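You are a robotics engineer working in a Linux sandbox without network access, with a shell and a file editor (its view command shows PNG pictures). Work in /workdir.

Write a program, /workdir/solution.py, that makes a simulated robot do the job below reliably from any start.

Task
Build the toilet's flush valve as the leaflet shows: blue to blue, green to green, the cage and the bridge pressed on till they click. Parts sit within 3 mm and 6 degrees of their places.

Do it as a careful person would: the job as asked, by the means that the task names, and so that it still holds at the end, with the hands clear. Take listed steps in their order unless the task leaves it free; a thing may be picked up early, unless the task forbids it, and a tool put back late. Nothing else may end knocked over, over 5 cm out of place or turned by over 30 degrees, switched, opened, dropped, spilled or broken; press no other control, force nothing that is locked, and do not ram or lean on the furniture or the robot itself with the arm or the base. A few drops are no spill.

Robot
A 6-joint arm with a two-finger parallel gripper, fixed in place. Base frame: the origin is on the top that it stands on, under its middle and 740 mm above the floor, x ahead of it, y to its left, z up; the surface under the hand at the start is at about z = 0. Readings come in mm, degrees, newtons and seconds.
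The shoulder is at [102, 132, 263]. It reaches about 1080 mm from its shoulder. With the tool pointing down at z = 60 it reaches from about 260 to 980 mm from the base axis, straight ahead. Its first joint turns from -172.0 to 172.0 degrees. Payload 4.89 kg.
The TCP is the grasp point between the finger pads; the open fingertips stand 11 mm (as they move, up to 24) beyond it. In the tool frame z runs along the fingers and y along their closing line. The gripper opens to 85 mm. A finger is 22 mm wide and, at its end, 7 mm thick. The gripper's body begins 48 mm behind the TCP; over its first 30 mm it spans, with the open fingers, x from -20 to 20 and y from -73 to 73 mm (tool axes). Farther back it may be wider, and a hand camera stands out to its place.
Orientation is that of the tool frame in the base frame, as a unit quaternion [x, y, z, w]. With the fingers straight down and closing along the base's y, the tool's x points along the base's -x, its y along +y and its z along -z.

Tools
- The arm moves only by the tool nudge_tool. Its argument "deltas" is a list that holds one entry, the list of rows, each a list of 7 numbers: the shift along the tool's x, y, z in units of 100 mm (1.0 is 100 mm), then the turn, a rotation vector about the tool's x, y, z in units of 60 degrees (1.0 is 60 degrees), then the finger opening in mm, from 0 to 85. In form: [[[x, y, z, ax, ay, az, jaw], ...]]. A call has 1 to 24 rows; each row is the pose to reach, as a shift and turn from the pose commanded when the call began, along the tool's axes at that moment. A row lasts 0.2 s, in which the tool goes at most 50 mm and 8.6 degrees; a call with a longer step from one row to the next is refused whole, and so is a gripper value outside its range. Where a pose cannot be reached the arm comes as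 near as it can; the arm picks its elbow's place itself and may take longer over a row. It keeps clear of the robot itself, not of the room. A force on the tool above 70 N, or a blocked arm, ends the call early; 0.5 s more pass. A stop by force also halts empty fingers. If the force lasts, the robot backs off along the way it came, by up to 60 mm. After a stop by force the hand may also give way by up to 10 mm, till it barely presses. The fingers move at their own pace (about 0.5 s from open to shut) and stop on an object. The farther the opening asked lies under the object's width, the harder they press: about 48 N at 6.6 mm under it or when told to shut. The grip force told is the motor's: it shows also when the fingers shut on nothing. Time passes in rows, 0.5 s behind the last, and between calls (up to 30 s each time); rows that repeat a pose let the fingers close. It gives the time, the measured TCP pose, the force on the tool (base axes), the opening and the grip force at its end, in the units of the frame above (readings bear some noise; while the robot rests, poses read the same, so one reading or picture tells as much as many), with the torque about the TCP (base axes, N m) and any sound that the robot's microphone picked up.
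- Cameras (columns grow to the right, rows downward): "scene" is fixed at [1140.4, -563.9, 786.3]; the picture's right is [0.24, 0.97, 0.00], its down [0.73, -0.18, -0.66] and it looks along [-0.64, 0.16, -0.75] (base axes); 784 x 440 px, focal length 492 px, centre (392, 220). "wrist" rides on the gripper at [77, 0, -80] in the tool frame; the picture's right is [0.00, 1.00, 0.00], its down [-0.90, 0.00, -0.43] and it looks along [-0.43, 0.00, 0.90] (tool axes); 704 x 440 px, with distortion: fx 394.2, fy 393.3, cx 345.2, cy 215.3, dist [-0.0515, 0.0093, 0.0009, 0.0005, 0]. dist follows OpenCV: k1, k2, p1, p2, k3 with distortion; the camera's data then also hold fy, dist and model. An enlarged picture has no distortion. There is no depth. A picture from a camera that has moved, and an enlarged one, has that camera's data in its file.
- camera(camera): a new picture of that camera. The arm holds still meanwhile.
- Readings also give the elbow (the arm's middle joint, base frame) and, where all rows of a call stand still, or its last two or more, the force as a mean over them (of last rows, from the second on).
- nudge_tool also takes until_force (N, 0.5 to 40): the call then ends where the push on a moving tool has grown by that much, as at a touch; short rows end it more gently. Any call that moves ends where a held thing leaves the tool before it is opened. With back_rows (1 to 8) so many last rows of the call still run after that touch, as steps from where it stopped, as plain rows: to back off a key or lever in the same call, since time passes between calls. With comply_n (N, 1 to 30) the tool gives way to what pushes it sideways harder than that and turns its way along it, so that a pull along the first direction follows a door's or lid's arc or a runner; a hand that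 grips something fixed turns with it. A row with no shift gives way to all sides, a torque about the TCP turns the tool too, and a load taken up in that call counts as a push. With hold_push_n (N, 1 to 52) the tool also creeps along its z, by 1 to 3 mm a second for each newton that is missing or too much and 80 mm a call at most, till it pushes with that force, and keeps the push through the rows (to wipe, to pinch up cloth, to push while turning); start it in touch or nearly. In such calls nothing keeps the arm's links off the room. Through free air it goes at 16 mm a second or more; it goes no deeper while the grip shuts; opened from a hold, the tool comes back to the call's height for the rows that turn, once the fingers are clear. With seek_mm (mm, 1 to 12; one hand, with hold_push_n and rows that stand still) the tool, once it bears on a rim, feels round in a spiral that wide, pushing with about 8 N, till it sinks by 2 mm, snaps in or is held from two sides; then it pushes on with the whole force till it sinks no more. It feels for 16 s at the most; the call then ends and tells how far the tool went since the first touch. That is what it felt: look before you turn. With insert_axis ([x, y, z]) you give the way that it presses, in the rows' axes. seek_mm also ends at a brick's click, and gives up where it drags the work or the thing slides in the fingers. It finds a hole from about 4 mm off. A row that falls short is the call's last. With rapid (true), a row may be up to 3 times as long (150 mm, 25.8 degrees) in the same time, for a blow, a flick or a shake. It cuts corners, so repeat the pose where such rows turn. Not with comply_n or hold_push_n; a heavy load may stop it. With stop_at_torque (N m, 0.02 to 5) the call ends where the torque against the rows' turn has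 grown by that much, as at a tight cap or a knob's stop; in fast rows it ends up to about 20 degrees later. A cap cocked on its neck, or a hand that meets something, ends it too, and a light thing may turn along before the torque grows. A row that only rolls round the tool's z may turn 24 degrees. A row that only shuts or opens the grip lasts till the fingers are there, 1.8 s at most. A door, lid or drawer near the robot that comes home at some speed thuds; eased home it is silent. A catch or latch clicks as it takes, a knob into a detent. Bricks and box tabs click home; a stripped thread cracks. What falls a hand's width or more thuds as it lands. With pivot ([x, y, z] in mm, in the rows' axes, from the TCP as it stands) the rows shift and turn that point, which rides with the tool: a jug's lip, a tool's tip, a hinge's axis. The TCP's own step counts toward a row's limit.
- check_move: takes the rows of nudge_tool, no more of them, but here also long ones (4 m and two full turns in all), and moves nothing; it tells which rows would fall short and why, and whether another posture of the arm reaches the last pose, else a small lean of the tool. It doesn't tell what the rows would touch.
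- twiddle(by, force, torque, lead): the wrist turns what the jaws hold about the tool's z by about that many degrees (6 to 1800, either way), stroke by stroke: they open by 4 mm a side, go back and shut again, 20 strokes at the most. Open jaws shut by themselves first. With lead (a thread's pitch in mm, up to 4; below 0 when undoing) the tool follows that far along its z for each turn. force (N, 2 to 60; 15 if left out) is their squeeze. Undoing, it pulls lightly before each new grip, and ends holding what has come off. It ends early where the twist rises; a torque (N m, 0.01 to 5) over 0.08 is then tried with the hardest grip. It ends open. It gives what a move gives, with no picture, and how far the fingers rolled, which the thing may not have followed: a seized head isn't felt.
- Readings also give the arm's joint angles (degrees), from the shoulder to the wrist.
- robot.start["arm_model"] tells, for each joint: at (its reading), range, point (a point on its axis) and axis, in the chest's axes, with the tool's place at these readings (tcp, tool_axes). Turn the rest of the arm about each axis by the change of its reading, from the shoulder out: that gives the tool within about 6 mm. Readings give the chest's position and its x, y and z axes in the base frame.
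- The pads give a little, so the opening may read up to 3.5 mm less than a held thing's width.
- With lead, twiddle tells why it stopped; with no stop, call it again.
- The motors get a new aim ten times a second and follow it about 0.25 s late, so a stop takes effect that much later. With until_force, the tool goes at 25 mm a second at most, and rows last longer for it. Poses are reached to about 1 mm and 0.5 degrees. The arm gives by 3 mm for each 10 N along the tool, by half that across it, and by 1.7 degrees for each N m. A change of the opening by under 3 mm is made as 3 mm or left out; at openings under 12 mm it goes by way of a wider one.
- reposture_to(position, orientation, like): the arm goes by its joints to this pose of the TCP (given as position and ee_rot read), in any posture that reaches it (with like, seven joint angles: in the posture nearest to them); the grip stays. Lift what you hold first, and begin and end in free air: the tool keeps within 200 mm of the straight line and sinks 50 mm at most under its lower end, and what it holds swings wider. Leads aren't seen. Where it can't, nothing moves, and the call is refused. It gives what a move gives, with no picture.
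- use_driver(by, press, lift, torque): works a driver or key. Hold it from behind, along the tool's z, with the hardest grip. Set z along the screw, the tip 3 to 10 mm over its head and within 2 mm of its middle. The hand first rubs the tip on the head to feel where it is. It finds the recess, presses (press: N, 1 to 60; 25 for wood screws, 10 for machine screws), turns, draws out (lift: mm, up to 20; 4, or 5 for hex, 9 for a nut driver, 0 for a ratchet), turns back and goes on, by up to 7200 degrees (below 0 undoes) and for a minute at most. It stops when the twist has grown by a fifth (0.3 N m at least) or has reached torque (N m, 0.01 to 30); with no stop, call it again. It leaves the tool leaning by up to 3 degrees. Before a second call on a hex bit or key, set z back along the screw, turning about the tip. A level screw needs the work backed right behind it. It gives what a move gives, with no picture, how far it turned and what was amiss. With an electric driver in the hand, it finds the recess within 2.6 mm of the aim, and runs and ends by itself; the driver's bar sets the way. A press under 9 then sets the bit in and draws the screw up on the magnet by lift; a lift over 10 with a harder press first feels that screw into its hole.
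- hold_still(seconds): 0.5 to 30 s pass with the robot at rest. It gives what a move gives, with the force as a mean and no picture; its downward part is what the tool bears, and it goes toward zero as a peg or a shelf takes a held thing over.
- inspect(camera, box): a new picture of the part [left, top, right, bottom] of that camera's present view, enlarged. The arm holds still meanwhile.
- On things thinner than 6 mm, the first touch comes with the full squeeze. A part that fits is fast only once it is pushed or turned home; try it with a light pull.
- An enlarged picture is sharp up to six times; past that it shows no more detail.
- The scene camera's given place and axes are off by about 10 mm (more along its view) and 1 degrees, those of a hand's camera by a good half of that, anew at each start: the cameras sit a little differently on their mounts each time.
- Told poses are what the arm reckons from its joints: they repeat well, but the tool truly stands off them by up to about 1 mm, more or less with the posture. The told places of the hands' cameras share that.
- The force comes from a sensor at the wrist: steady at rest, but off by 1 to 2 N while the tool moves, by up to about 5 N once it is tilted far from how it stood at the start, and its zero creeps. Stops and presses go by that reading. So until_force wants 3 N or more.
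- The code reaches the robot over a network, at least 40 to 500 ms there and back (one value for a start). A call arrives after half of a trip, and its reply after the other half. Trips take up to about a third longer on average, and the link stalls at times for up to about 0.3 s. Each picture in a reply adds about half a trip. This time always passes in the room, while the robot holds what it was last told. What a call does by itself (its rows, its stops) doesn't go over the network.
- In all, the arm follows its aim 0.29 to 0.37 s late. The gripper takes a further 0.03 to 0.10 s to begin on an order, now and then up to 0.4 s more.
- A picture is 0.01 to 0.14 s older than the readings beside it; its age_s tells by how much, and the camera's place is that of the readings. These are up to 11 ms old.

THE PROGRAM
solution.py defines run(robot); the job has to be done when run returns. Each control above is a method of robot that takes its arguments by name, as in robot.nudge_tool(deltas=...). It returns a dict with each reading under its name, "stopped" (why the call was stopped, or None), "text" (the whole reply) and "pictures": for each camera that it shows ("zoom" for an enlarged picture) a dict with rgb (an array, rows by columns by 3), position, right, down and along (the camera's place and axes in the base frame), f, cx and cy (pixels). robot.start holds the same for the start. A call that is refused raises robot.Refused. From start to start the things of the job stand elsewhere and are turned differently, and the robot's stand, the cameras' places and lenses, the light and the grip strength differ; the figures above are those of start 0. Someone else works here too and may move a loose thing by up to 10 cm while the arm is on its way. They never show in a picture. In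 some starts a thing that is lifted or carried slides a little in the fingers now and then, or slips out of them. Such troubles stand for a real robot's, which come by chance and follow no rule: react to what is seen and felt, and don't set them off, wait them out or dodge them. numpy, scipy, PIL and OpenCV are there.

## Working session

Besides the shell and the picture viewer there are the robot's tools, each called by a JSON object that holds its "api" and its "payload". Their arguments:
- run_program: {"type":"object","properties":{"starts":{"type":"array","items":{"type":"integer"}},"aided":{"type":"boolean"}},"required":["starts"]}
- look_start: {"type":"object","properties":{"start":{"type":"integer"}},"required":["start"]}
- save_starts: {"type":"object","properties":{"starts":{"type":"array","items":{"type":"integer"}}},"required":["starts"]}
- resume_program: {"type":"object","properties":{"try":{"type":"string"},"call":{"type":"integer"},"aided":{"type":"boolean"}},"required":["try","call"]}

Start 0 reads:
time_s: 0.0
position: [447.5, 18.1, 279.7]
ee_rot: [0.001, 1.0, 0.0, 0.0]
ft_force: [0.3, -0.1, -0.2]
torque: [0.01, 0.04, 0.0]
grip_width: 85.1
grip_force: 0.2
joint angles: [-17.6, -13.1, 0.0, 126.4, 113.4, 90.0, -17.5]
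elbow: [-29.1, 36.1, 677.0]
chest position: [0.1, 0.0, 263.0]
chest axes: [[1.0, 0.0004, 0.0], [-0.0004, 1.0, 0.0], [0.0, 0.0, 1.0]]
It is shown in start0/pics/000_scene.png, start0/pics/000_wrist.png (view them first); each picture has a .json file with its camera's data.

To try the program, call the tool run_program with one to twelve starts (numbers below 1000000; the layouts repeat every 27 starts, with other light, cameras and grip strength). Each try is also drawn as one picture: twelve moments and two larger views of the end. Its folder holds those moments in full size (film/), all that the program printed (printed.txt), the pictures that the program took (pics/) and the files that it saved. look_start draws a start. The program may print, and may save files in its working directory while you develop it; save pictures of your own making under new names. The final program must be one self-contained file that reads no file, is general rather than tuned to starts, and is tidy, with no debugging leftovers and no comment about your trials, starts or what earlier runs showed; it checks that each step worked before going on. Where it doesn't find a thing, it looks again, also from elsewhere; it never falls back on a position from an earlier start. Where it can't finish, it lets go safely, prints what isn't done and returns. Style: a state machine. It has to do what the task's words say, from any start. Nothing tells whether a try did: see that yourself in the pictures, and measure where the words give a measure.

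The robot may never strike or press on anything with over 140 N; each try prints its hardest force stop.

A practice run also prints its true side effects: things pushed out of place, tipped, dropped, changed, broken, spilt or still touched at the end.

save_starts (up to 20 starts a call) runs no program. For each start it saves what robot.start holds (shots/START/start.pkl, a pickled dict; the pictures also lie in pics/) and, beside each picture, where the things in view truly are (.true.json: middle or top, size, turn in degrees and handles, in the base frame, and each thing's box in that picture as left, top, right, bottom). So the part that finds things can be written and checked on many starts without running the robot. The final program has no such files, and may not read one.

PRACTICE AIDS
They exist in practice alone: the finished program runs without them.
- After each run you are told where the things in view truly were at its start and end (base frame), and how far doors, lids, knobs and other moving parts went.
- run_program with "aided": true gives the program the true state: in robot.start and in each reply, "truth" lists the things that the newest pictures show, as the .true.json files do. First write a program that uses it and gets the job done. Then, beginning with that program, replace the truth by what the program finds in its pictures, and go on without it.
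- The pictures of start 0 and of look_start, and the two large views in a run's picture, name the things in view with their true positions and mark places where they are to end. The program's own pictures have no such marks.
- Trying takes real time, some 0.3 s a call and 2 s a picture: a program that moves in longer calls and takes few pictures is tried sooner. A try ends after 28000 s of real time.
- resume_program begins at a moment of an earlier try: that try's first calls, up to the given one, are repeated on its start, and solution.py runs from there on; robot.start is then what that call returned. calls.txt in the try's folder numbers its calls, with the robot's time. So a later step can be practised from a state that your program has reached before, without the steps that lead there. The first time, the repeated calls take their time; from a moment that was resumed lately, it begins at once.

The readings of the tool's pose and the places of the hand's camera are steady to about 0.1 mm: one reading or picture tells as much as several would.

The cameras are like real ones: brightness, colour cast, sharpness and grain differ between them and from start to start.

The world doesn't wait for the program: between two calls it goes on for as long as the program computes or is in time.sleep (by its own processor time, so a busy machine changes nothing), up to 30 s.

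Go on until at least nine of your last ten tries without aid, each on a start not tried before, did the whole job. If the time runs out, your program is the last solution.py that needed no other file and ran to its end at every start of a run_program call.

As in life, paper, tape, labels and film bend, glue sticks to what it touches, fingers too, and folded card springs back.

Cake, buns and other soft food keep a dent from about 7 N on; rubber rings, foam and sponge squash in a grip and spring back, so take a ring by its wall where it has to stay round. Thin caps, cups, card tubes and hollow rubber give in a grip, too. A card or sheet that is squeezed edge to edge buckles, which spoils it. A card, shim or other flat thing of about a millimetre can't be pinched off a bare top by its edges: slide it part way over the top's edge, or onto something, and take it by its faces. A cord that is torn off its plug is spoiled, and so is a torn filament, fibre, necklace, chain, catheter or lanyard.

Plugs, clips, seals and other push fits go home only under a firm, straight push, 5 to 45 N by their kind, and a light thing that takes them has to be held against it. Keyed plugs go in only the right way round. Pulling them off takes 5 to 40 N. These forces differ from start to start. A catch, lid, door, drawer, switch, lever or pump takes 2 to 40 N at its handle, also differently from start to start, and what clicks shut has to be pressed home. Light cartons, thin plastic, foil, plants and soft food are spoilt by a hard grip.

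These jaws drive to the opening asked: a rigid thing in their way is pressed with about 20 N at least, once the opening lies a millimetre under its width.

```bash
cd /workdir; ls -laR . | head -50; cat start0/pics/*.json; nproc; python3 -V; python3 -c "import cv2, numpy, scipy; print(cv2.__version__, numpy.__version__, scipy.__version__)"
```

```text
.:
total 16
drwxr-xr-x  4 agent agent 4096 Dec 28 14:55 .
drwxr-xr-x 22 root  root  4096 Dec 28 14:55 ..
drwxr-xr-x  2 agent agent 4096 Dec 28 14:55 pics
drwxr-xr-x  3 agent agent 4096 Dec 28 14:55 start0

./pics:
total 8
drwxr-xr-x 2 agent agent 4096 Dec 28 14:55 .
drwxr-xr-x 4 agent agent 4096 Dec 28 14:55 ..

./start0:
total 12
drwxr-xr-x 3 agent agent 4096 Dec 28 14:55 .
drwxr-xr-x 4 agent agent 4096 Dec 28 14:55 ..
drwxr-xr-x 2 agent agent 4096 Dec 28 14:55 pics

./start0/pics:
total 900
drwxr-xr-x 2 agent agent   4096 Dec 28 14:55 .
drwxr-xr-x 3 agent agent   4096 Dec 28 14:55 ..
-rw-r--r-- 1 agent agent    196 Jan  1  1970 000_scene.json
-rw-r--r-- 1 agent agent 537648 Jan  1  1970 000_scene.png
-rw-r--r-- 1 agent agent    269 Jan  1  1970 000_wrist.json
-rw-r--r-- 1 agent agent 363935 Jan  1  1970 000_wrist.png
{"position": [1140.4, -563.9, 786.3], "right": [0.2434, 0.9699, 0.0], "down": [0.7256, -0.1821, -0.6636], "along": [-0.6437, 0.1615, -0.7481], "f": 491.7, "cx": 392.0, "cy": 220.0, "age_s": 0.042}{"position": [371.1, 17.7, 359.6], "right": [0.0001, 1.0, 0.0003], "down": [0.9032, -0.0002, 0.4292], "along": [0.4292, 0.0002, -0.9032], "f": 394.2, "cx": 345.2, "cy": 215.3, "fy": 393.3, "dist": [-0.0515, 0.0093, 0.0009, 0.0005, 0], "model": "radial", "age_s": 0.015}2
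Python 3.13.15
4.12.0 2.3.5 1.16.1
```

View /workdir/start0/pics/000_scene.png

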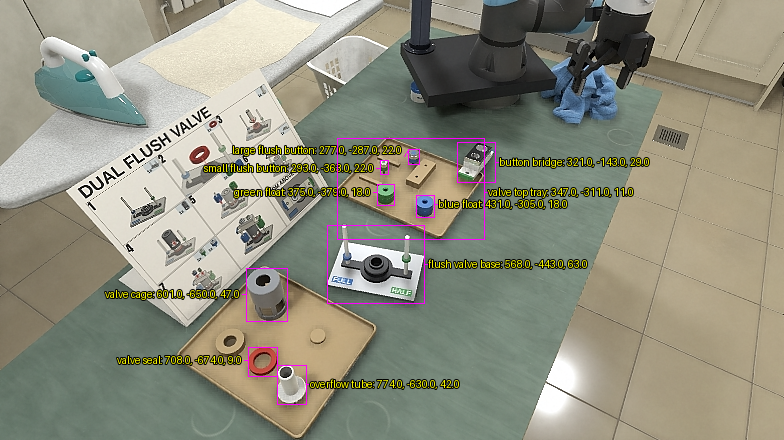

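View /workdir/start0/pics/000_wrist.png

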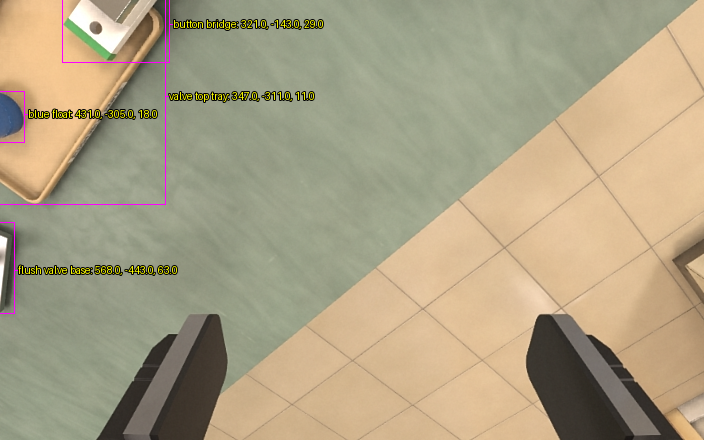

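{"api": "save_starts", "payload": {"starts": [0,1,2,3,4,5,6,7,8,9,10,11,12,13,14,15,16,17,18,19]}}

```text
shots/0: start.pkl, pics/000_scene.true.json, pics/000_wrist.true.json
shots/1: start.pkl, pics/000_scene.true.json, pics/000_wrist.true.json
shots/2: start.pkl, pics/000_scene.true.json, pics/000_wrist.true.json
shots/3: start.pkl, pics/000_scene.true.json, pics/000_wrist.true.json
shots/4: start.pkl, pics/000_scene.true.json, pics/000_wrist.true.json
shots/5: start.pkl, pics/000_scene.true.json, pics/000_wrist.true.json
shots/6: start.pkl, pics/000_scene.true.json, pics/000_wrist.true.json
shots/7: start.pkl, pics/000_scene.true.json, pics/000_wrist.true.json
shots/8: start.pkl, pics/000_scene.true.json, pics/000_wrist.true.json
shots/9: start.pkl, pics/000_scene.true.json, pics/000_wrist.true.json
shots/10: start.pkl, pics/000_scene.true.json, pics/000_wrist.true.json
shots/11: start.pkl, pics/000_scene.true.json, pics/000_wrist.true.json
shots/12: start.pkl, pics/000_scene.true.json, pics/000_wrist.true.json
shots/13: start.pkl, pics/000_scene.true.json, pics/000_wrist.true.json
shots/14: start.pkl, pics/000_scene.true.json, pics/000_wrist.true.json
shots/15: start.pkl, pics/000_scene.true.json, pics/000_wrist.true.json
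shots/16: start.pkl, pics/000_scene.true.json, pics/000_wrist.true.json
shots/17: start.pkl, pics/000_scene.true.json, pics/000_wrist.true.json
shots/18: start.pkl, pics/000_scene.true.json, pics/000_wrist.true.json
shots/19: start.pkl, pics/000_scene.true.json, pics/000_wrist.true.json
```

```bash
cd /workdir; cat > solution.py <<'EOF'
def run(robot):
    print({k:v for k,v in robot.start.items() if k!='pictures'})
    for box in ([70,60,350,330],[70,150,210,260],[140,110,280,220],[200,80,340,190],[110,200,250,330],[180,170,320,280],[240,130,380,240],[320,215,440,310],[335,130,500,240],[200,255,340,420]):
        r = robot.inspect(camera="scene", box=box)
        print(r['text'])
        print({k:(v if k!='rgb' else v.shape) for k,v in r['pictures']['zoom'].items()})
EOF
```

```text
(no output)
```

{"api": "run_program", "payload": {"starts": [0], "aided": true}}

```text
start 0: the program ran to its end; ended at 4 s after 10 calls; force stops 0; side effects: none; picture: runs/002_start0/film.png
truly, at the start (base frame, mm): flush valve base middle [568.0, -443.0, 63.0], turned 63.0 degrees; valve seal middle [708.0, -674.0, 9.0], turned 161.0 degrees; overflow tube middle [774.0, -630.0, 42.0], turned -66.0 degrees; blue float middle [431.0, -305.0, 18.0], turned -111.0 degrees; green float middle [375.0, -379.0, 18.0], turned 108.0 degrees; large flush button middle [277.0, -287.0, 22.0], turned -95.0 degrees; small flush button middle [293.0, -363.0, 22.0], turned 70.0 degrees; valve cage middle [601.0, -650.0, 47.0], turned 135.0 degrees; button bridge middle [321.0, -143.0, 29.0], turned -44.0 degrees; valve top tray middle [347.0, -311.0, 11.0], turned 135.0 degrees
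truly, at the end (base frame, mm): flush valve base middle [568.0, -443.0, 63.0], turned 63.0 degrees; valve seal middle [708.0, -674.0, 9.0], turned 161.0 degrees; overflow tube middle [774.0, -630.0, 42.0], turned -66.0 degrees; blue float middle [431.0, -305.0, 18.0], turned -111.0 degrees; green float middle [375.0, -379.0, 18.0], turned 108.0 degrees; large flush button middle [277.0, -287.0, 22.0], turned -95.0 degrees; small flush button middle [293.0, -363.0, 22.0], turned 70.0 degrees; valve cage middle [601.0, -650.0, 47.0], turned 135.0 degrees; button bridge middle [321.0, -143.0, 29.0], turned -44.0 degrees; valve top tray middle [347.0, -311.0, 11.0], turned 135.0 degrees
,  0.1615, -0.7481]), 'f': 1967.0, 'cx': 1400.0, 'cy': 280.0, 'age_s': 0.058, 'rgb': (440, 784, 3)}
4.00 times; it has an f, cx and cy of its own
{'position': array([1140.4, -563.9,  786.3]), 'right': array([0.2434, 0.9699, 0.    ]), 'down': array([ 0.7256, -0.1821, -0.6636]), 'along': array([-0.6437,  0.1615, -0.7481]), 'f': 1967.0, 'cx': 1120.0, 'cy': 440.0, 'age_s': 0.096, 'rgb': (440, 784, 3)}
4.00 times; it has an f, cx and cy of its own
{'position': array([1140.4, -563.9,  786.3]), 'right': array([0.2434, 0.9699, 0.    ]), 'down': array([ 0.7256, -0.1821, -0.6636]), 'along': array([-0.6437,  0.1615, -0.7481]), 'f': 1967.0, 'cx': 880.0, 'cy': 560.0, 'age_s': 0.078, 'rgb': (440, 784, 3)}
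3.38 times; it has an f, cx and cy of its own
{'position': array([1140.4, -563.9,  786.3]), 'right': array([0.2434, 0.9699, 0.    ]), 'down': array([ 0.7256, -0.1821, -0.6636]), 'along': array([-0.6437,  0.1615, -0.7481]), 'f': 1664.4, 'cx': 1109.5, 'cy': 67.7, 'age_s': 0.039, 'rgb': (440, 784, 3)}
4.00 times; it has an f, cx and cy of its own
{'position': array([1140.4, -563.9,  786.3]), 'right': array([0.2434, 0.9699, 0.    ]), 'down': array([ 0.7256, -0.1821, -0.6636]), 'along': array([-0.6437,  0.1615, -0.7481]), 'f': 1967.0, 'cx': 960.0, 'cy': 200.0, 'age_s': 0.048, 'rgb': (440, 784, 3)}
4.00 times; it has an f, cx and cy of its own
{'position': array([1140.4, -563.9,  786.3]), 'right': array([0.2434, 0.9699, 0.    ]), 'down': array([ 0.7256, -0.1821, -0.6636]), 'along': array([-0.6437,  0.1615, -0.7481]), 'f': 1967.0, 'cx': 720.0, 'cy': 360.0, 'age_s': 0.066, 'rgb': (440, 784, 3)}
4.63 times; it has an f, cx and cy of its own
{'position': array([1140.4, -563.9,  786.3]), 'right': array([0.2434, 0.9699, 0.    ]), 'down': array([ 0.7256, -0.1821, -0.6636]), 'along': array([-0.6437,  0.1615, -0.7481]), 'f': 2277.5, 'cx': 447.6, 'cy': 23.2, 'age_s': 0.094, 'rgb': (440, 784, 3)}
4.00 times; it has an f, cx and cy of its own
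{'position': array([1140.4, -563.9,  786.3]), 'right': array([0.2434, 0.9699, 0.    ]), 'down': array([ 0.7256, -0.1821, -0.6636]), 'along': array([-0.6437,  0.1615, -0.7481]), 'f': 1967.0, 'cx': 290.0, 'cy': 360.0, 'age_s': 0.056, 'rgb': (440, 784, 3)}
2.67 times; it has an f, cx and cy of its own
{'position': array([1140.4, -563.9,  786.3]), 'right': array([0.2434, 0.9699, 0.    ]), 'down': array([ 0.7256, -0.1821, -0.6636]), 'along': array([-0.6437,  0.1615, -0.7481]), 'f': 1311.3, 'cx': 717.3, 'cy': -93.3, 'age_s': 0.038, 'rgb': (440, 784, 3)}
```

```bash
cd /workdir; ls runs/002_start0 runs/002_start0/pics; head -c 6000 runs/002_start0/printed.txt; echo; cat shots/0/pics/000_scene.true.json
```

```text
runs/002_start0:
calls.txt
film
film.png
pics
printed.txt
solution.py

runs/002_start0/pics:
000_scene.json
000_scene.png
000_wrist.json
000_wrist.png
001_zoom.json
001_zoom.png
002_zoom.json
002_zoom.png
003_zoom.json
003_zoom.png
004_zoom.json
004_zoom.png
005_zoom.json
005_zoom.png
006_zoom.json
006_zoom.png
007_zoom.json
007_zoom.png
008_zoom.json
008_zoom.png
009_zoom.json
009_zoom.png
010_zoom.json
010_zoom.png
{'stopped': None, 'text': 'time_s: 0.0\nposition: [447.5, 18.1, 279.7]\nee_rot: [0.001, 1.0, 0.0, 0.0]\nft_force: [0.3, -0.1, -0.2]\ntorque: [0.01, 0.04, 0.0]\ngrip_width: 85.1\ngrip_force: 0.2\njoint angles: [-17.6, -13.1, 0.0, 126.4, 113.4, 90.0, -17.5]\nelbow: [-29.1, 36.1, 677.0]\nchest position: [0.1, 0.0, 263.0]\nchest axes: [[1.0, 0.0004, 0.0], [-0.0004, 1.0, 0.0], [0.0, 0.0, 1.0]]', 'time_s': 0.0, 'position': [447.5, 18.1, 279.7], 'ee_rot': [0.001, 1.0, 0.0, 0.0], 'ft_force': [0.3, -0.1, -0.2], 'torque': [0.01, 0.04, 0.0], 'grip_width': 85.1, 'grip_force': 0.2, 'joint angles': [-17.6, -13.1, 0.0, 126.4, 113.4, 90.0, -17.5], 'elbow': [-29.1, 36.1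, 677.0], 'chest position': [0.1, 0.0, 263.0], 'chest axes': [[1.0, 0.0004, 0.0], [-0.0004, 1.0, 0.0], [0.0, 0.0, 1.0]], 'truth': [{'name': 'flush valve base', 'centre': [568.0, -443.0, 63.0], 'size': [170.0, 110.0, 126.0], 'yaw': 63.0, 'tilt': 0, 'foot_top_z': [0.0, 126.0]}, {'name': 'valve seal', 'centre': [708.0, -674.0, 9.0], 'size': [48.0, 48.0, 9.0], 'yaw': 161.0, 'tilt': 0, 'foot_top_z': [4.0, 13.0]}, {'name': 'overflow tube', 'centre': [774.0, -630.0, 42.0], 'size': [46.0, 46.0, 76.0], 'yaw': -66.0, 'tilt': 0, 'foot_top_z': [4.0, 80.0]}, {'name': 'blue float', 'centre': [431.0, -305.0, 18.0], 'size': [38.0, 36.0, 28.0], 'yaw': -111.0, 'tilt': 0, 'foot_top_z': [4.0, 32.0]}, {'name': 'green float', 'centre': [375.0, -379.0, 18.0], 'size': [38.0, 36.0, 28.0], 'yaw': 108.0, 'tilt': 0, 'foot_top_z': [4.0, 32.0]}, {'name': 'large flush button', 'centre': [277.0, -287.0, 22.0], 'size': [27.0, 27.0, 35.0], 'yaw': -95.0, 'tilt': 0, 'foot_top_z': [4.0, 39.0]}, {'name': 'small flush button', 'centre': [293.0, -363.0, 22.0], 'size': [19.0, 19.0, 35.0], 'yaw': 70.0, 'tilt': 0, 'foot_top_z': [4.0, 39.0]}, {'name': 'valve cage', 'centre': [601.0, -650.0, 47.0], 'size': [57.0, 57.0, 86.0], 'yaw': 135.0, 'tilt': 0, 'foot_top_z': [4.0, 90.0]}, {'name': 'button bridge', 'centre': [321.0, -143.0, 29.0], 'size': [144.0, 38.0, 36.0], 'yaw': -44.0, 'tilt': 9, 'foot_top_z': [0.0, 58.0]}, {'name': 'valve top tray', 'centre': [347.0, -311.0, 11.0], 'size': [228.0, 268.0, 21.0], 'yaw': 135.0, 'tilt': 0, 'foot_top_z': [0.0, 21.0]}], 'arm_model': {'at': [-17.58, -13.05, 0.0, 126.39, 113.37, 90.0, -17.5], 'range': [[-170.0, 170.0], [-95.0, 112.0], [0.0, 0.0], [2.0, 164.0], [-66.0, 273.0], [-170.0, 170.0], [-175.0, 175.0]], 'point': [[60.0, 0.0, 0.0], [101.7, 131.6, 0.0], [101.7, 131.6, 0.0],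 [-29.4, 35.7, 414.1], [313.7, -73.1, 258.8], [352.1, 48.0, 258.8], [447.5, 17.8, 158.8]], 'axis': [[0.0, 0.0, 1.0], [0.3021, 0.9533, 0.0], [0.0, 0.0, 0.0], [0.3021, 0.9533, 0.0], [-0.3021, -0.9533, 0.0], [-0.9533, 0.3021, -0.0005], [0.0005, -0.0002, -1.0]], 'slides': [False, False, False, False, False, False, False], 'tcp': [447.5, 17.8, 16.8], 'tool_axes': [[-1.0, 0.0014, -0.0005], [0.0014, 1.0, -0.0002], [0.0005, -0.0002, -1.0]]}}
1.63 times; it has an f, cx and cy of its own
{'position': array([1140.4, -563.9,  786.3]), 'right': array([0.2434, 0.9699, 0.    ]), 'down': array([ 0.7256, -0.1821, -0.6636]), 'along': array([-0.6437,  0.1615, -0.7481]), 'f': 801.4, 'cx': 638.8, 'cy': 260.7, 'age_s': 0.039, 'rgb': (440, 784, 3)}
4.00 times; it has an f, cx and cy of its own
{'position': array([1140.4, -563.9,  786.3]), 'right': array([0.2434, 0.9699, 0.    ]), 'down': array([ 0.7256, -0.1821, -0.6636]), 'along': array([-0.6437,  0.1615, -0.7481]), 'f': 1967.0, 'cx': 1400.0, 'cy': 280.0, 'age_s': 0.058, 'rgb': (440, 784, 3)}
4.00 times; it has an f, cx and cy of its own
{'position': array([1140.4, -563.9,  786.3]), 'right': array([0.2434, 0.9699, 0.    ]), 'down': array([ 0.7256, -0.1821, -0.6636]), 'along': array([-0.6437,  0.1615, -0.7481]), 'f': 1967.0, 'cx': 1120.0, 'cy': 440.0, 'age_s': 0.096, 'rgb': (440, 784, 3)}
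4.00 times; it has an f, cx and cy of its own
{'position': array([1140.4, -563.9,  786.3]), 'right': array([0.2434, 0.9699, 0.    ]), 'down': array([ 0.7256, -0.1821, -0.6636]), 'along': array([-0.6437,  0.1615, -0.7481]), 'f': 1967.0, 'cx': 880.0, 'cy': 560.0, 'age_s': 0.078, 'rgb': (440, 784, 3)}
3.38 times; it has an f, cx and cy of its own
{'position': array([1140.4, -563.9,  786.3]), 'right': array([0.2434, 0.9699, 0.    ]), 'down': array([ 0.7256, -0.1821, -0.6636]), 'along': array([-0.6437,  0.1615, -0.7481]), 'f': 1664.4, 'cx': 1109.5, 'cy': 67.7, 'age_s': 0.039, 'rgb': (440, 784, 3)}
4.00 times; it has an f, cx and cy of its own
{'position': array([1140.4, -563.9,  786.3]), 'right': array([0.2434, 0.9699, 0.    ]), 'down': array([ 0.7256, -0.1821, -0.6636]), 'along': array([-0.6437,  0.1615, -0.7481]), 'f': 1967.0, 'cx': 960.0, 'cy': 200.0, 'age_s': 0.048, 'rgb': (440, 784, 3)}
4.00 times; it has an f, cx and cy of its own
{'position': array([1140.4, -563.9,  786.3]), 'right': array([0.2434, 0.9699, 0.    ]), 'down': array([ 0.7256, -0.1821, -0.6636]), 'along': array([-0.6437,  0.1615, -0.7481]), 'f': 1967.0, 'cx': 720.0, 'cy': 360.0, 'age_s': 0.066, 'rgb': (440, 784, 3)}
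4.63 times; it has an f, cx and cy of its own
{'position': array([1140.4, -563.9,  786.3]), 'right': array([0.2434, 0.9699, 0.    ]), 'down': array([ 0.7256, -0.1821, -0.6636]), 'along': array([-0.6437,  0.1615, -0.7481]), 'f': 2277.5, 'cx': 447.6, 'cy': 23.2, 'age_s': 0.094, 'rgb': (440, 784, 3)}
4.00 times; it has an f, cx and cy of its own
{'position': array([1140.4, -563.9,  786.3]), 'right': array([0.2434, 0.9699, 0.    ]), 'down': array([ 0.7256, -0.1821, -0.6636]), 'along': array([-0.6437,  0.1615, -0.7481]), 'f': 1967.0, 'cx': 290.0, 'cy': 360.0, 'age_s': 0.056, 'rgb': (440, 784, 3)}
2.67 times; it has an f, cx and cy of its own
{'position': array([1140.4, -563.9,  786.3]), 'right': array([0.2434, 0.9699, 0.    ]), 'down': array([ 0.7256, -0.1821, -0.6636]), 'along': array([-0.6437,  0.1615, -0.7481]), 'f': 1311.3, 'cx': 717.3, 'cy': -93.3, 'age_s': 0.038, 'rgb': (440, 784, 3)}

{"time_s": 0.0, "things": [{"name": "flush valve base", "centre": [568.0, -443.0, 63.0], "size": [170.0, 110.0, 126.0], "yaw": 63.0, "tilt": 0, "foot_top_z": [0.0, 126.0], "box": [327, 225, 424, 303]}, {"name": "valve seal", "centre": [708.0, -674.0, 9.0], "size": [48.0, 48.0, 9.0], "yaw": 161.0, "tilt": 0, "foot_top_z": [4.0, 13.0], "box": [248, 347, 277, 376]}, {"name": "overflow tube", "centre": [774.0, -630.0, 42.0], "size": [46.0, 46.0, 76.0], "yaw": -66.0, "tilt": 0, "foot_top_z": [4.0, 80.0], "box": [277, 365, 306, 404]}, {"name": "blue float", "centre": [431.0, -305.0, 18.0], "size": [38.0, 36.0, 28.0], "yaw": -111.0, "tilt": 0, "foot_top_z": [4.0, 32.0], "box": [416, 195, 434, 217]}, {"name": "green float", "centre": [375.0, -379.0, 18.0], "size": [38.0, 36.0, 28.0], "yaw": 108.0, "tilt": 0, "foot_top_z": [4.0, 32.0], "box": [377, 184, 394, 205]}, {"name": "large flush button", "centre":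 [277.0, -287.0, 22.0], "size": [27.0, 27.0, 35.0], "yaw": -95.0, "tilt": 0, "foot_top_z": [4.0, 39.0], "box": [408, 149, 419, 164]}, {"name": "small flush button", "centre": [293.0, -363.0, 22.0], "size": [19.0, 19.0, 35.0], "yaw": 70.0, "tilt": 0, "foot_top_z": [4.0, 39.0], "box": [380, 160, 388, 174]}, {"name": "valve cage", "centre": [601.0, -650.0, 47.0], "size": [57.0, 57.0, 86.0], "yaw": 135.0, "tilt": 0, "foot_top_z": [4.0, 90.0], "box": [246, 268, 287, 321]}, {"name": "button bridge", "centre": [321.0, -143.0, 29.0], "size": [144.0, 38.0, 36.0], "yaw": -44.0, "tilt": 9, "foot_top_z": [0.0, 58.0], "box": [457, 142, 495, 182]}, {"name": "valve top tray", "centre": [347.0, -311.0, 11.0], "size": [228.0, 268.0, 21.0], "yaw": 135.0, "tilt": 0, "foot_top_z": [0.0, 21.0], "box": [337, 138, 484, 239]}]}
```

View /workdir/runs/002_start0/pics/001_zoom.png

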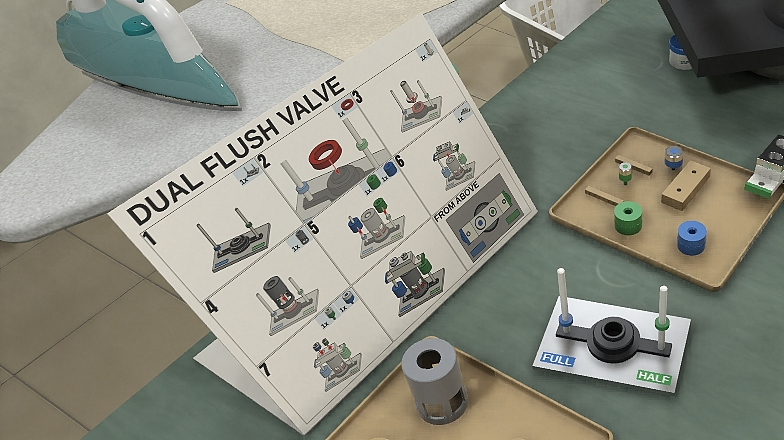

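View /workdir/runs/002_start0/pics/008_zoom.png

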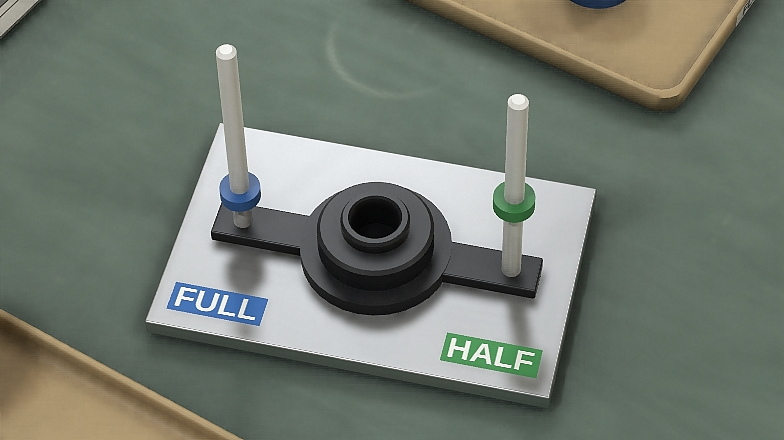

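View /workdir/runs/002_start0/pics/009_zoom.png

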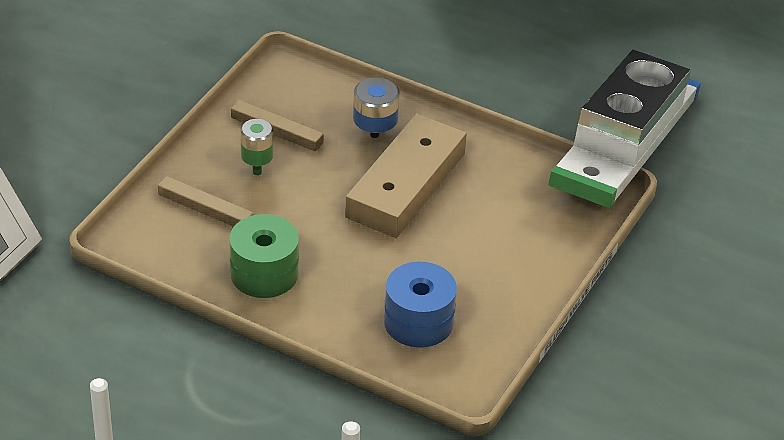

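View /workdir/runs/002_start0/pics/010_zoom.png

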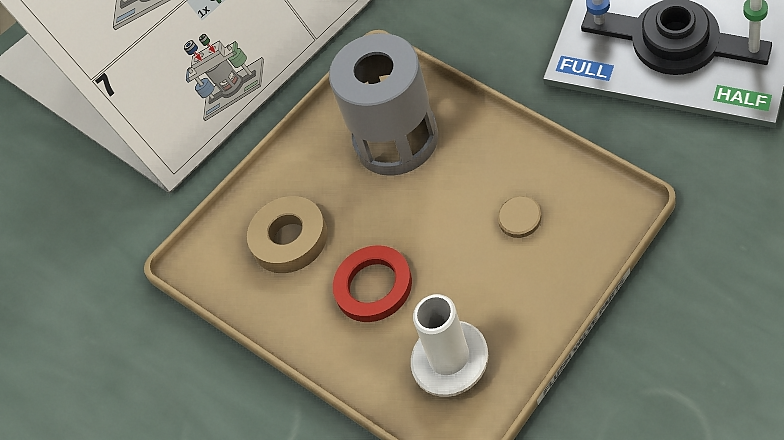

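```bash
cd /workdir; mkdir -p tmp; cat > tmp/m.py <<'EOF'
import cv2, numpy as np, json
for k in range(0,20,4):
    ims=[cv2.imread(f'shots/{s}/pics/000_scene.png') for s in range(k,k+4)]
    for s,im in zip(range(k,k+4),ims): cv2.putText(im,str(s),(5,25),0,1,(0,0,255),2)
    cv2.imwrite(f'tmp/scenes{k}.png',np.vstack([np.hstack(ims[:2]),np.hstack(ims[2:])]))
for s in range(20):
    t=json.load(open(f'shots/{s}/pics/000_scene.true.json'))
    print('---',s)
    for x in t['things']: print('  ',x['name'],x['centre'],x['size'],x['yaw'],x['tilt'],x['foot_top_z'])
ims=[cv2.imread(f'runs/002_start0/pics/00{k}_zoom.png') for k in range(2,8)]
cv2.imwrite('tmp/leaf.png',np.vstack([np.hstack(ims[0:2]),np.hstack(ims[2:4]),np.hstack(ims[4:6])]))
EOF
python3 tmp/m.py
```

```text
--- 0
   flush valve base [568.0, -443.0, 63.0] [170.0, 110.0, 126.0] 63.0 0 [0.0, 126.0]
   valve seal [708.0, -674.0, 9.0] [48.0, 48.0, 9.0] 161.0 0 [4.0, 13.0]
   overflow tube [774.0, -630.0, 42.0] [46.0, 46.0, 76.0] -66.0 0 [4.0, 80.0]
   blue float [431.0, -305.0, 18.0] [38.0, 36.0, 28.0] -111.0 0 [4.0, 32.0]
   green float [375.0, -379.0, 18.0] [38.0, 36.0, 28.0] 108.0 0 [4.0, 32.0]
   large flush button [277.0, -287.0, 22.0] [27.0, 27.0, 35.0] -95.0 0 [4.0, 39.0]
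   small flush button [293.0, -363.0, 22.0] [19.0, 19.0, 35.0] 70.0 0 [4.0, 39.0]
   valve cage [601.0, -650.0, 47.0] [57.0, 57.0, 86.0] 135.0 0 [4.0, 90.0]
   button bridge [321.0, -143.0, 29.0] [144.0, 38.0, 36.0] -44.0 9 [0.0, 58.0]
   valve top tray [347.0, -311.0, 11.0] [228.0, 268.0, 21.0] 135.0 0 [0.0, 21.0]
--- 1
   flush valve base [145.0, -541.0, 63.0] [170.0, 110.0, 126.0] -91.0 0 [0.0, 126.0]
   valve seal [171.0, -359.0, 9.0] [48.0, 48.0, 9.0] -90.0 0 [4.0, 13.0]
   overflow tube [222.0, -257.0, 42.0] [46.0, 46.0, 76.0] -151.0 0 [4.0, 80.0]
   blue float [150.0, -825.0, 18.0] [38.0, 36.0, 28.0] -90.0 0 [4.0, 32.0]
   green float [201.0, -737.0, 18.0] [38.0, 36.0, 28.0] -133.0 0 [4.0, 32.0]
   large flush button [220.0, -845.0, 26.0] [27.0, 27.0, 35.0] -90.0 0 [8.0, 43.0]
   small flush button [297.0, -834.0, 22.0] [19.0, 19.0, 35.0] -8.0 0 [4.0, 39.0]
   valve cage [296.0, -333.0, 33.0] [57.0, 57.0, 86.0] 37.0 90 [4.0, 61.0]
   button bridge [296.0, -697.0, 31.0] [144.0, 38.0, 36.0] -100.0 2 [11.0, 51.0]
   flush valve leaflet [477.0, -485.0, 133.0] [420.0, 193.0, 265.0] -90.0 0 [0.0, 265.0]
   valve body tray [221.0, -314.0, 9.0] [228.0, 268.0, 18.0] -90.0 0 [0.0, 18.0]
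   valve top tray [225.0, -785.0, 11.0] [228.0, 268.0, 21.0] -90.0 0 [0.0, 21.0]
--- 2
   flush valve base [258.0, -501.0, 63.0] [170.0, 110.0, 126.0] -132.0 0 [0.0, 126.0]
   valve seal [262.0, -236.0, 9.0] [48.0, 48.0, 9.0] -107.0 0 [4.0, 13.0]
   overflow tube [366.0, -201.0, 43.0] [46.0, 46.0, 76.0] -107.0 0 [5.0, 81.0]
   blue float [332.0, -706.0, 18.0] [38.0, 36.0, 28.0] -98.0 0 [4.0, 32.0]
   green float [269.0, -706.0, 18.0] [38.0, 36.0, 28.0] -45.0 0 [4.0, 32.0]
   large flush button [261.0, -793.0, 22.0] [27.0, 27.0, 35.0] -55.0 0 [4.0, 39.0]
   small flush button [381.0, -677.0, 22.0] [19.0, 19.0, 35.0] 3.0 0 [4.0, 39.0]
   valve cage [330.0, -271.0, 33.0] [57.0, 57.0, 86.0] 123.0 90 [4.0, 61.0]
   button bridge [450.0, -827.0, 32.0] [144.0, 38.0, 36.0] 84.0 0 [14.0, 50.0]
   valve body tray [286.0, -225.0, 9.0] [228.0, 268.0, 18.0] -107.0 0 [0.0, 18.0]
   valve top tray [325.0, -735.0, 11.0] [228.0, 268.0, 21.0] -90.0 0 [0.0, 21.0]
--- 3
   flush valve base [265.0, -543.0, 63.0] [170.0, 110.0, 126.0] -75.0 0 [0.0, 126.0]
   valve seal [271.0, -305.0, 9.0] [48.0, 48.0, 9.0] -15.0 0 [4.0, 13.0]
   overflow tube [354.0, -271.0, 42.0] [46.0, 46.0, 76.0] 15.0 3 [3.0, 82.0]
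   blue float [313.0, -757.0, 18.0] [38.0, 36.0, 28.0] 28.0 0 [4.0, 32.0]
   green float [250.0, -745.0, 18.0] [38.0, 36.0, 28.0] -90.0 0 [4.0, 32.0]
   large flush button [368.0, -845.0, 22.0] [27.0, 27.0, 35.0] 5.0 0 [4.0, 39.0]
   small flush button [381.0, -773.0, 22.0] [19.0, 19.0, 35.0] -58.0 0 [4.0, 39.0]
   valve cage [373.0, -334.0, 47.0] [57.0, 57.0, 86.0] -81.0 0 [4.0, 90.0]
   button bridge [261.0, -934.0, 18.0] [144.0, 38.0, 36.0] -8.0 0 [0.0, 36.0]
   valve body tray [306.0, -293.0, 9.0] [228.0, 268.0, 18.0] -81.0 0 [0.0, 18.0]
   thread tape reel [462.0, 7.0, 23.0] [54.0, 51.0, 15.0] -90.0 0 [15.0, 30.0]
   thread tape reel [460.0, 10.0, 8.0] [54.0, 51.0, 15.0] -90.0 0 [0.0, 15.0]
   flush valve leaflet [570.0, -550.0, 133.0] [420.0, 193.0, 265.0] -90.0 0 [0.0, 265.0]
--- 4
   flush valve base [532.0, -438.0, 63.0] [170.0, 110.0, 126.0] -122.0 0 [0.0, 126.0]
   valve seal [736.0, -682.0, 9.0] [48.0, 48.0, 9.0] 54.0 0 [4.0, 13.0]
   overflow tube [760.0, -612.0, 42.0] [46.0, 46.0, 76.0] -41.0 0 [4.0, 80.0]
   blue float [371.0, -230.0, 18.0] [38.0, 36.0, 28.0] 135.0 0 [4.0, 32.0]
   green float [407.0, -317.0, 18.0] [38.0, 36.0, 28.0] 72.0 0 [4.0, 32.0]
   large flush button [245.0, -321.0, 22.0] [27.0, 27.0, 35.0] 60.0 0 [4.0, 39.0]
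   small flush button [341.0, -339.0, 22.0] [19.0, 19.0, 35.0] -110.0 0 [4.0, 39.0]
   valve cage [640.0, -614.0, 33.0] [57.0, 57.0, 86.0] 8.0 90 [4.0, 61.0]
   button bridge [323.0, -432.0, 31.0] [144.0, 38.0, 36.0] -42.0 2 [11.0, 51.0]
--- 5
   flush valve base [329.0, -560.0, 63.0] [170.0, 110.0, 126.0] 15.0 0 [0.0, 126.0]
   valve seal [269.0, -382.0, 9.0] [48.0, 48.0, 9.0] -86.0 0 [4.0, 13.0]
   overflow tube [282.0, -298.0, 42.0] [46.0, 46.0, 76.0] 158.0 0 [4.0, 80.0]
   blue float [248.0, -832.0, 18.0] [38.0, 36.0, 28.0] -89.0 0 [4.0, 32.0]
   green float [246.0, -752.0, 18.0] [38.0, 36.0, 28.0] -89.0 0 [4.0, 32.0]
   large flush button [303.0, -754.0, 22.0] [27.0, 27.0, 35.0] -91.0 0 [4.0, 39.0]
   small flush button [340.0, -724.0, 22.0] [19.0, 19.0, 35.0] -88.0 0 [4.0, 39.0]
   valve cage [373.0, -335.0, 33.0] [57.0, 57.0, 86.0] 15.0 90 [4.0, 61.0]
   button bridge [405.0, -870.0, 31.0] [144.0, 38.0, 36.0] -104.0 2 [11.0, 51.0]
   flush valve leaflet [570.0, -550.0, 133.0] [420.0, 193.0, 265.0] -90.0 0 [0.0, 265.0]
   valve body tray [316.0, -333.0, 9.0] [228.0, 268.0, 18.0] -86.0 0 [0.0, 18.0]
--- 6
   flush valve base [261.0, -555.0, 63.0] [170.0, 110.0, 126.0] -94.0 0 [0.0, 126.0]
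   valve seal [246.0, -328.0, 9.0] [48.0, 48.0, 9.0] 137.0 0 [4.0, 13.0]
   overflow tube [398.0, -360.0, 42.0] [46.0, 46.0, 76.0] 39.0 0 [4.0, 80.0]
   blue float [250.0, -825.0, 18.0] [38.0, 36.0, 28.0] -90.0 0 [4.0, 32.0]
   green float [250.0, -745.0, 18.0] [38.0, 36.0, 28.0] -90.0 0 [4.0, 32.0]
   large flush button [355.0, -839.0, 22.0] [27.0, 27.0, 35.0] -18.0 0 [4.0, 39.0]
   small flush button [325.0, -738.0, 22.0] [19.0, 19.0, 35.0] -150.0 0 [4.0, 39.0]
   valve cage [252.0, -247.0, 33.0] [57.0, 57.0, 86.0] 24.0 90 [4.0, 61.0]
   button bridge [320.0, -943.0, 19.0] [144.0, 38.0, 36.0] 3.0 90 [0.0, 38.0]
   valve body tray [325.0, -315.0, 9.0] [228.0, 268.0, 18.0] -90.0 0 [0.0, 18.0]
   flush valve leaflet [584.0, -561.0, 133.0] [420.0, 193.0, 265.0] -90.0 0 [0.0, 265.0]
   thread tape reel [462.0, 7.0, 23.0] [54.0, 51.0, 15.0] -90.0 0 [15.0, 30.0]
   thread tape reel [460.0, 10.0, 8.0] [54.0, 51.0, 15.0] -90.0 0 [0.0, 15.0]
--- 7
   flush valve base [280.0, -524.0, 63.0] [170.0, 110.0, 126.0] 4.0 0 [0.0, 126.0]
   valve seal [254.0, -373.0, 9.0] [48.0, 48.0, 9.0] -86.0 0 [4.0, 13.0]
   overflow tube [314.0, -257.0, 42.0] [46.0, 46.0, 76.0] -57.0 0 [4.0, 80.0]
   blue float [257.0, -800.0, 18.0] [38.0, 36.0, 28.0] 127.0 0 [4.0, 32.0]
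   green float [322.0, -740.0, 18.0] [38.0, 36.0, 28.0] -20.0 0 [4.0, 32.0]
   large flush button [315.0, -837.0, 26.0] [27.0, 27.0, 35.0] -91.0 0 [8.0, 43.0]
   small flush button [390.0, -790.0, 22.0] [19.0, 19.0, 35.0] -172.0 0 [4.0, 39.0]
   valve cage [364.0, -370.0, 47.0] [57.0, 57.0, 86.0] -86.0 0 [4.0, 90.0]
   button bridge [493.0, -821.0, 27.0] [144.0, 38.0, 36.0] -160.0 7 [0.0, 55.0]
   valve body tray [300.0, -325.0, 9.0] [228.0, 268.0, 18.0] -86.0 0 [0.0, 18.0]
   flush valve leaflet [572.0, -534.0, 133.0] [420.0, 193.0, 265.0] -90.0 0 [0.0, 265.0]
   valve top tray [321.0, -777.0, 11.0] [228.0, 268.0, 21.0] -91.0 0 [0.0, 21.0]
--- 8
   flush valve base [699.0, 87.0, 63.0] [170.0, 110.0, 126.0] -175.0 0 [0.0, 126.0]
   valve seal [931.0, 86.0, 9.0] [48.0, 48.0, 9.0] -175.0 0 [4.0, 13.0]
   overflow tube [974.0, -10.0, 42.0] [46.0, 46.0, 76.0] -166.0 3 [3.0, 82.0]
   blue float [425.0, 100.0, 18.0] [38.0, 36.0, 28.0] -180.0 0 [4.0, 32.0]
   green float [505.0, 100.0, 18.0] [38.0, 36.0, 28.0] -180.0 0 [4.0, 32.0]
   large flush button [530.0, 47.0, 22.0] [27.0, 27.0, 35.0] 97.0 0 [4.0, 39.0]
   small flush button [500.0, 7.0, 22.0] [19.0, 19.0, 35.0] 7.0 0 [4.0, 39.0]
   valve cage [885.0, -35.0, 47.0] [57.0, 57.0, 86.0] 180.0 0 [4.0, 90.0]
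   button bridge [530.0, -73.0, 31.0] [144.0, 38.0, 36.0] 3.0 2 [11.0, 51.0]
   flush valve leaflet [697.0, -236.0, 133.0] [420.0, 193.0, 265.0] -180.0 0 [0.0, 265.0]
   valve top tray [465.0, 25.0, 11.0] [228.0, 268.0, 21.0] -180.0 0 [0.0, 21.0]
   tap grease tub [140.0, -130.0, 20.0] [55.0, 55.0, 40.0] 160.0 0 [0.0, 40.0]Traceback (most recent call last):
  File "/workdir/tmp/m.py", line 9, in <module>
    for x in t['things']: print('  ',x['name'],x['centre'],x['size'],x['yaw'],x['tilt'],x['foot_top_z'])
                                                           ~^^^^^^^^
KeyError: 'size'
```

View /workdir/tmp/leaf.png

```text
The path /workdir/tmp/leaf.png does not exist. Please provide a valid path.
```

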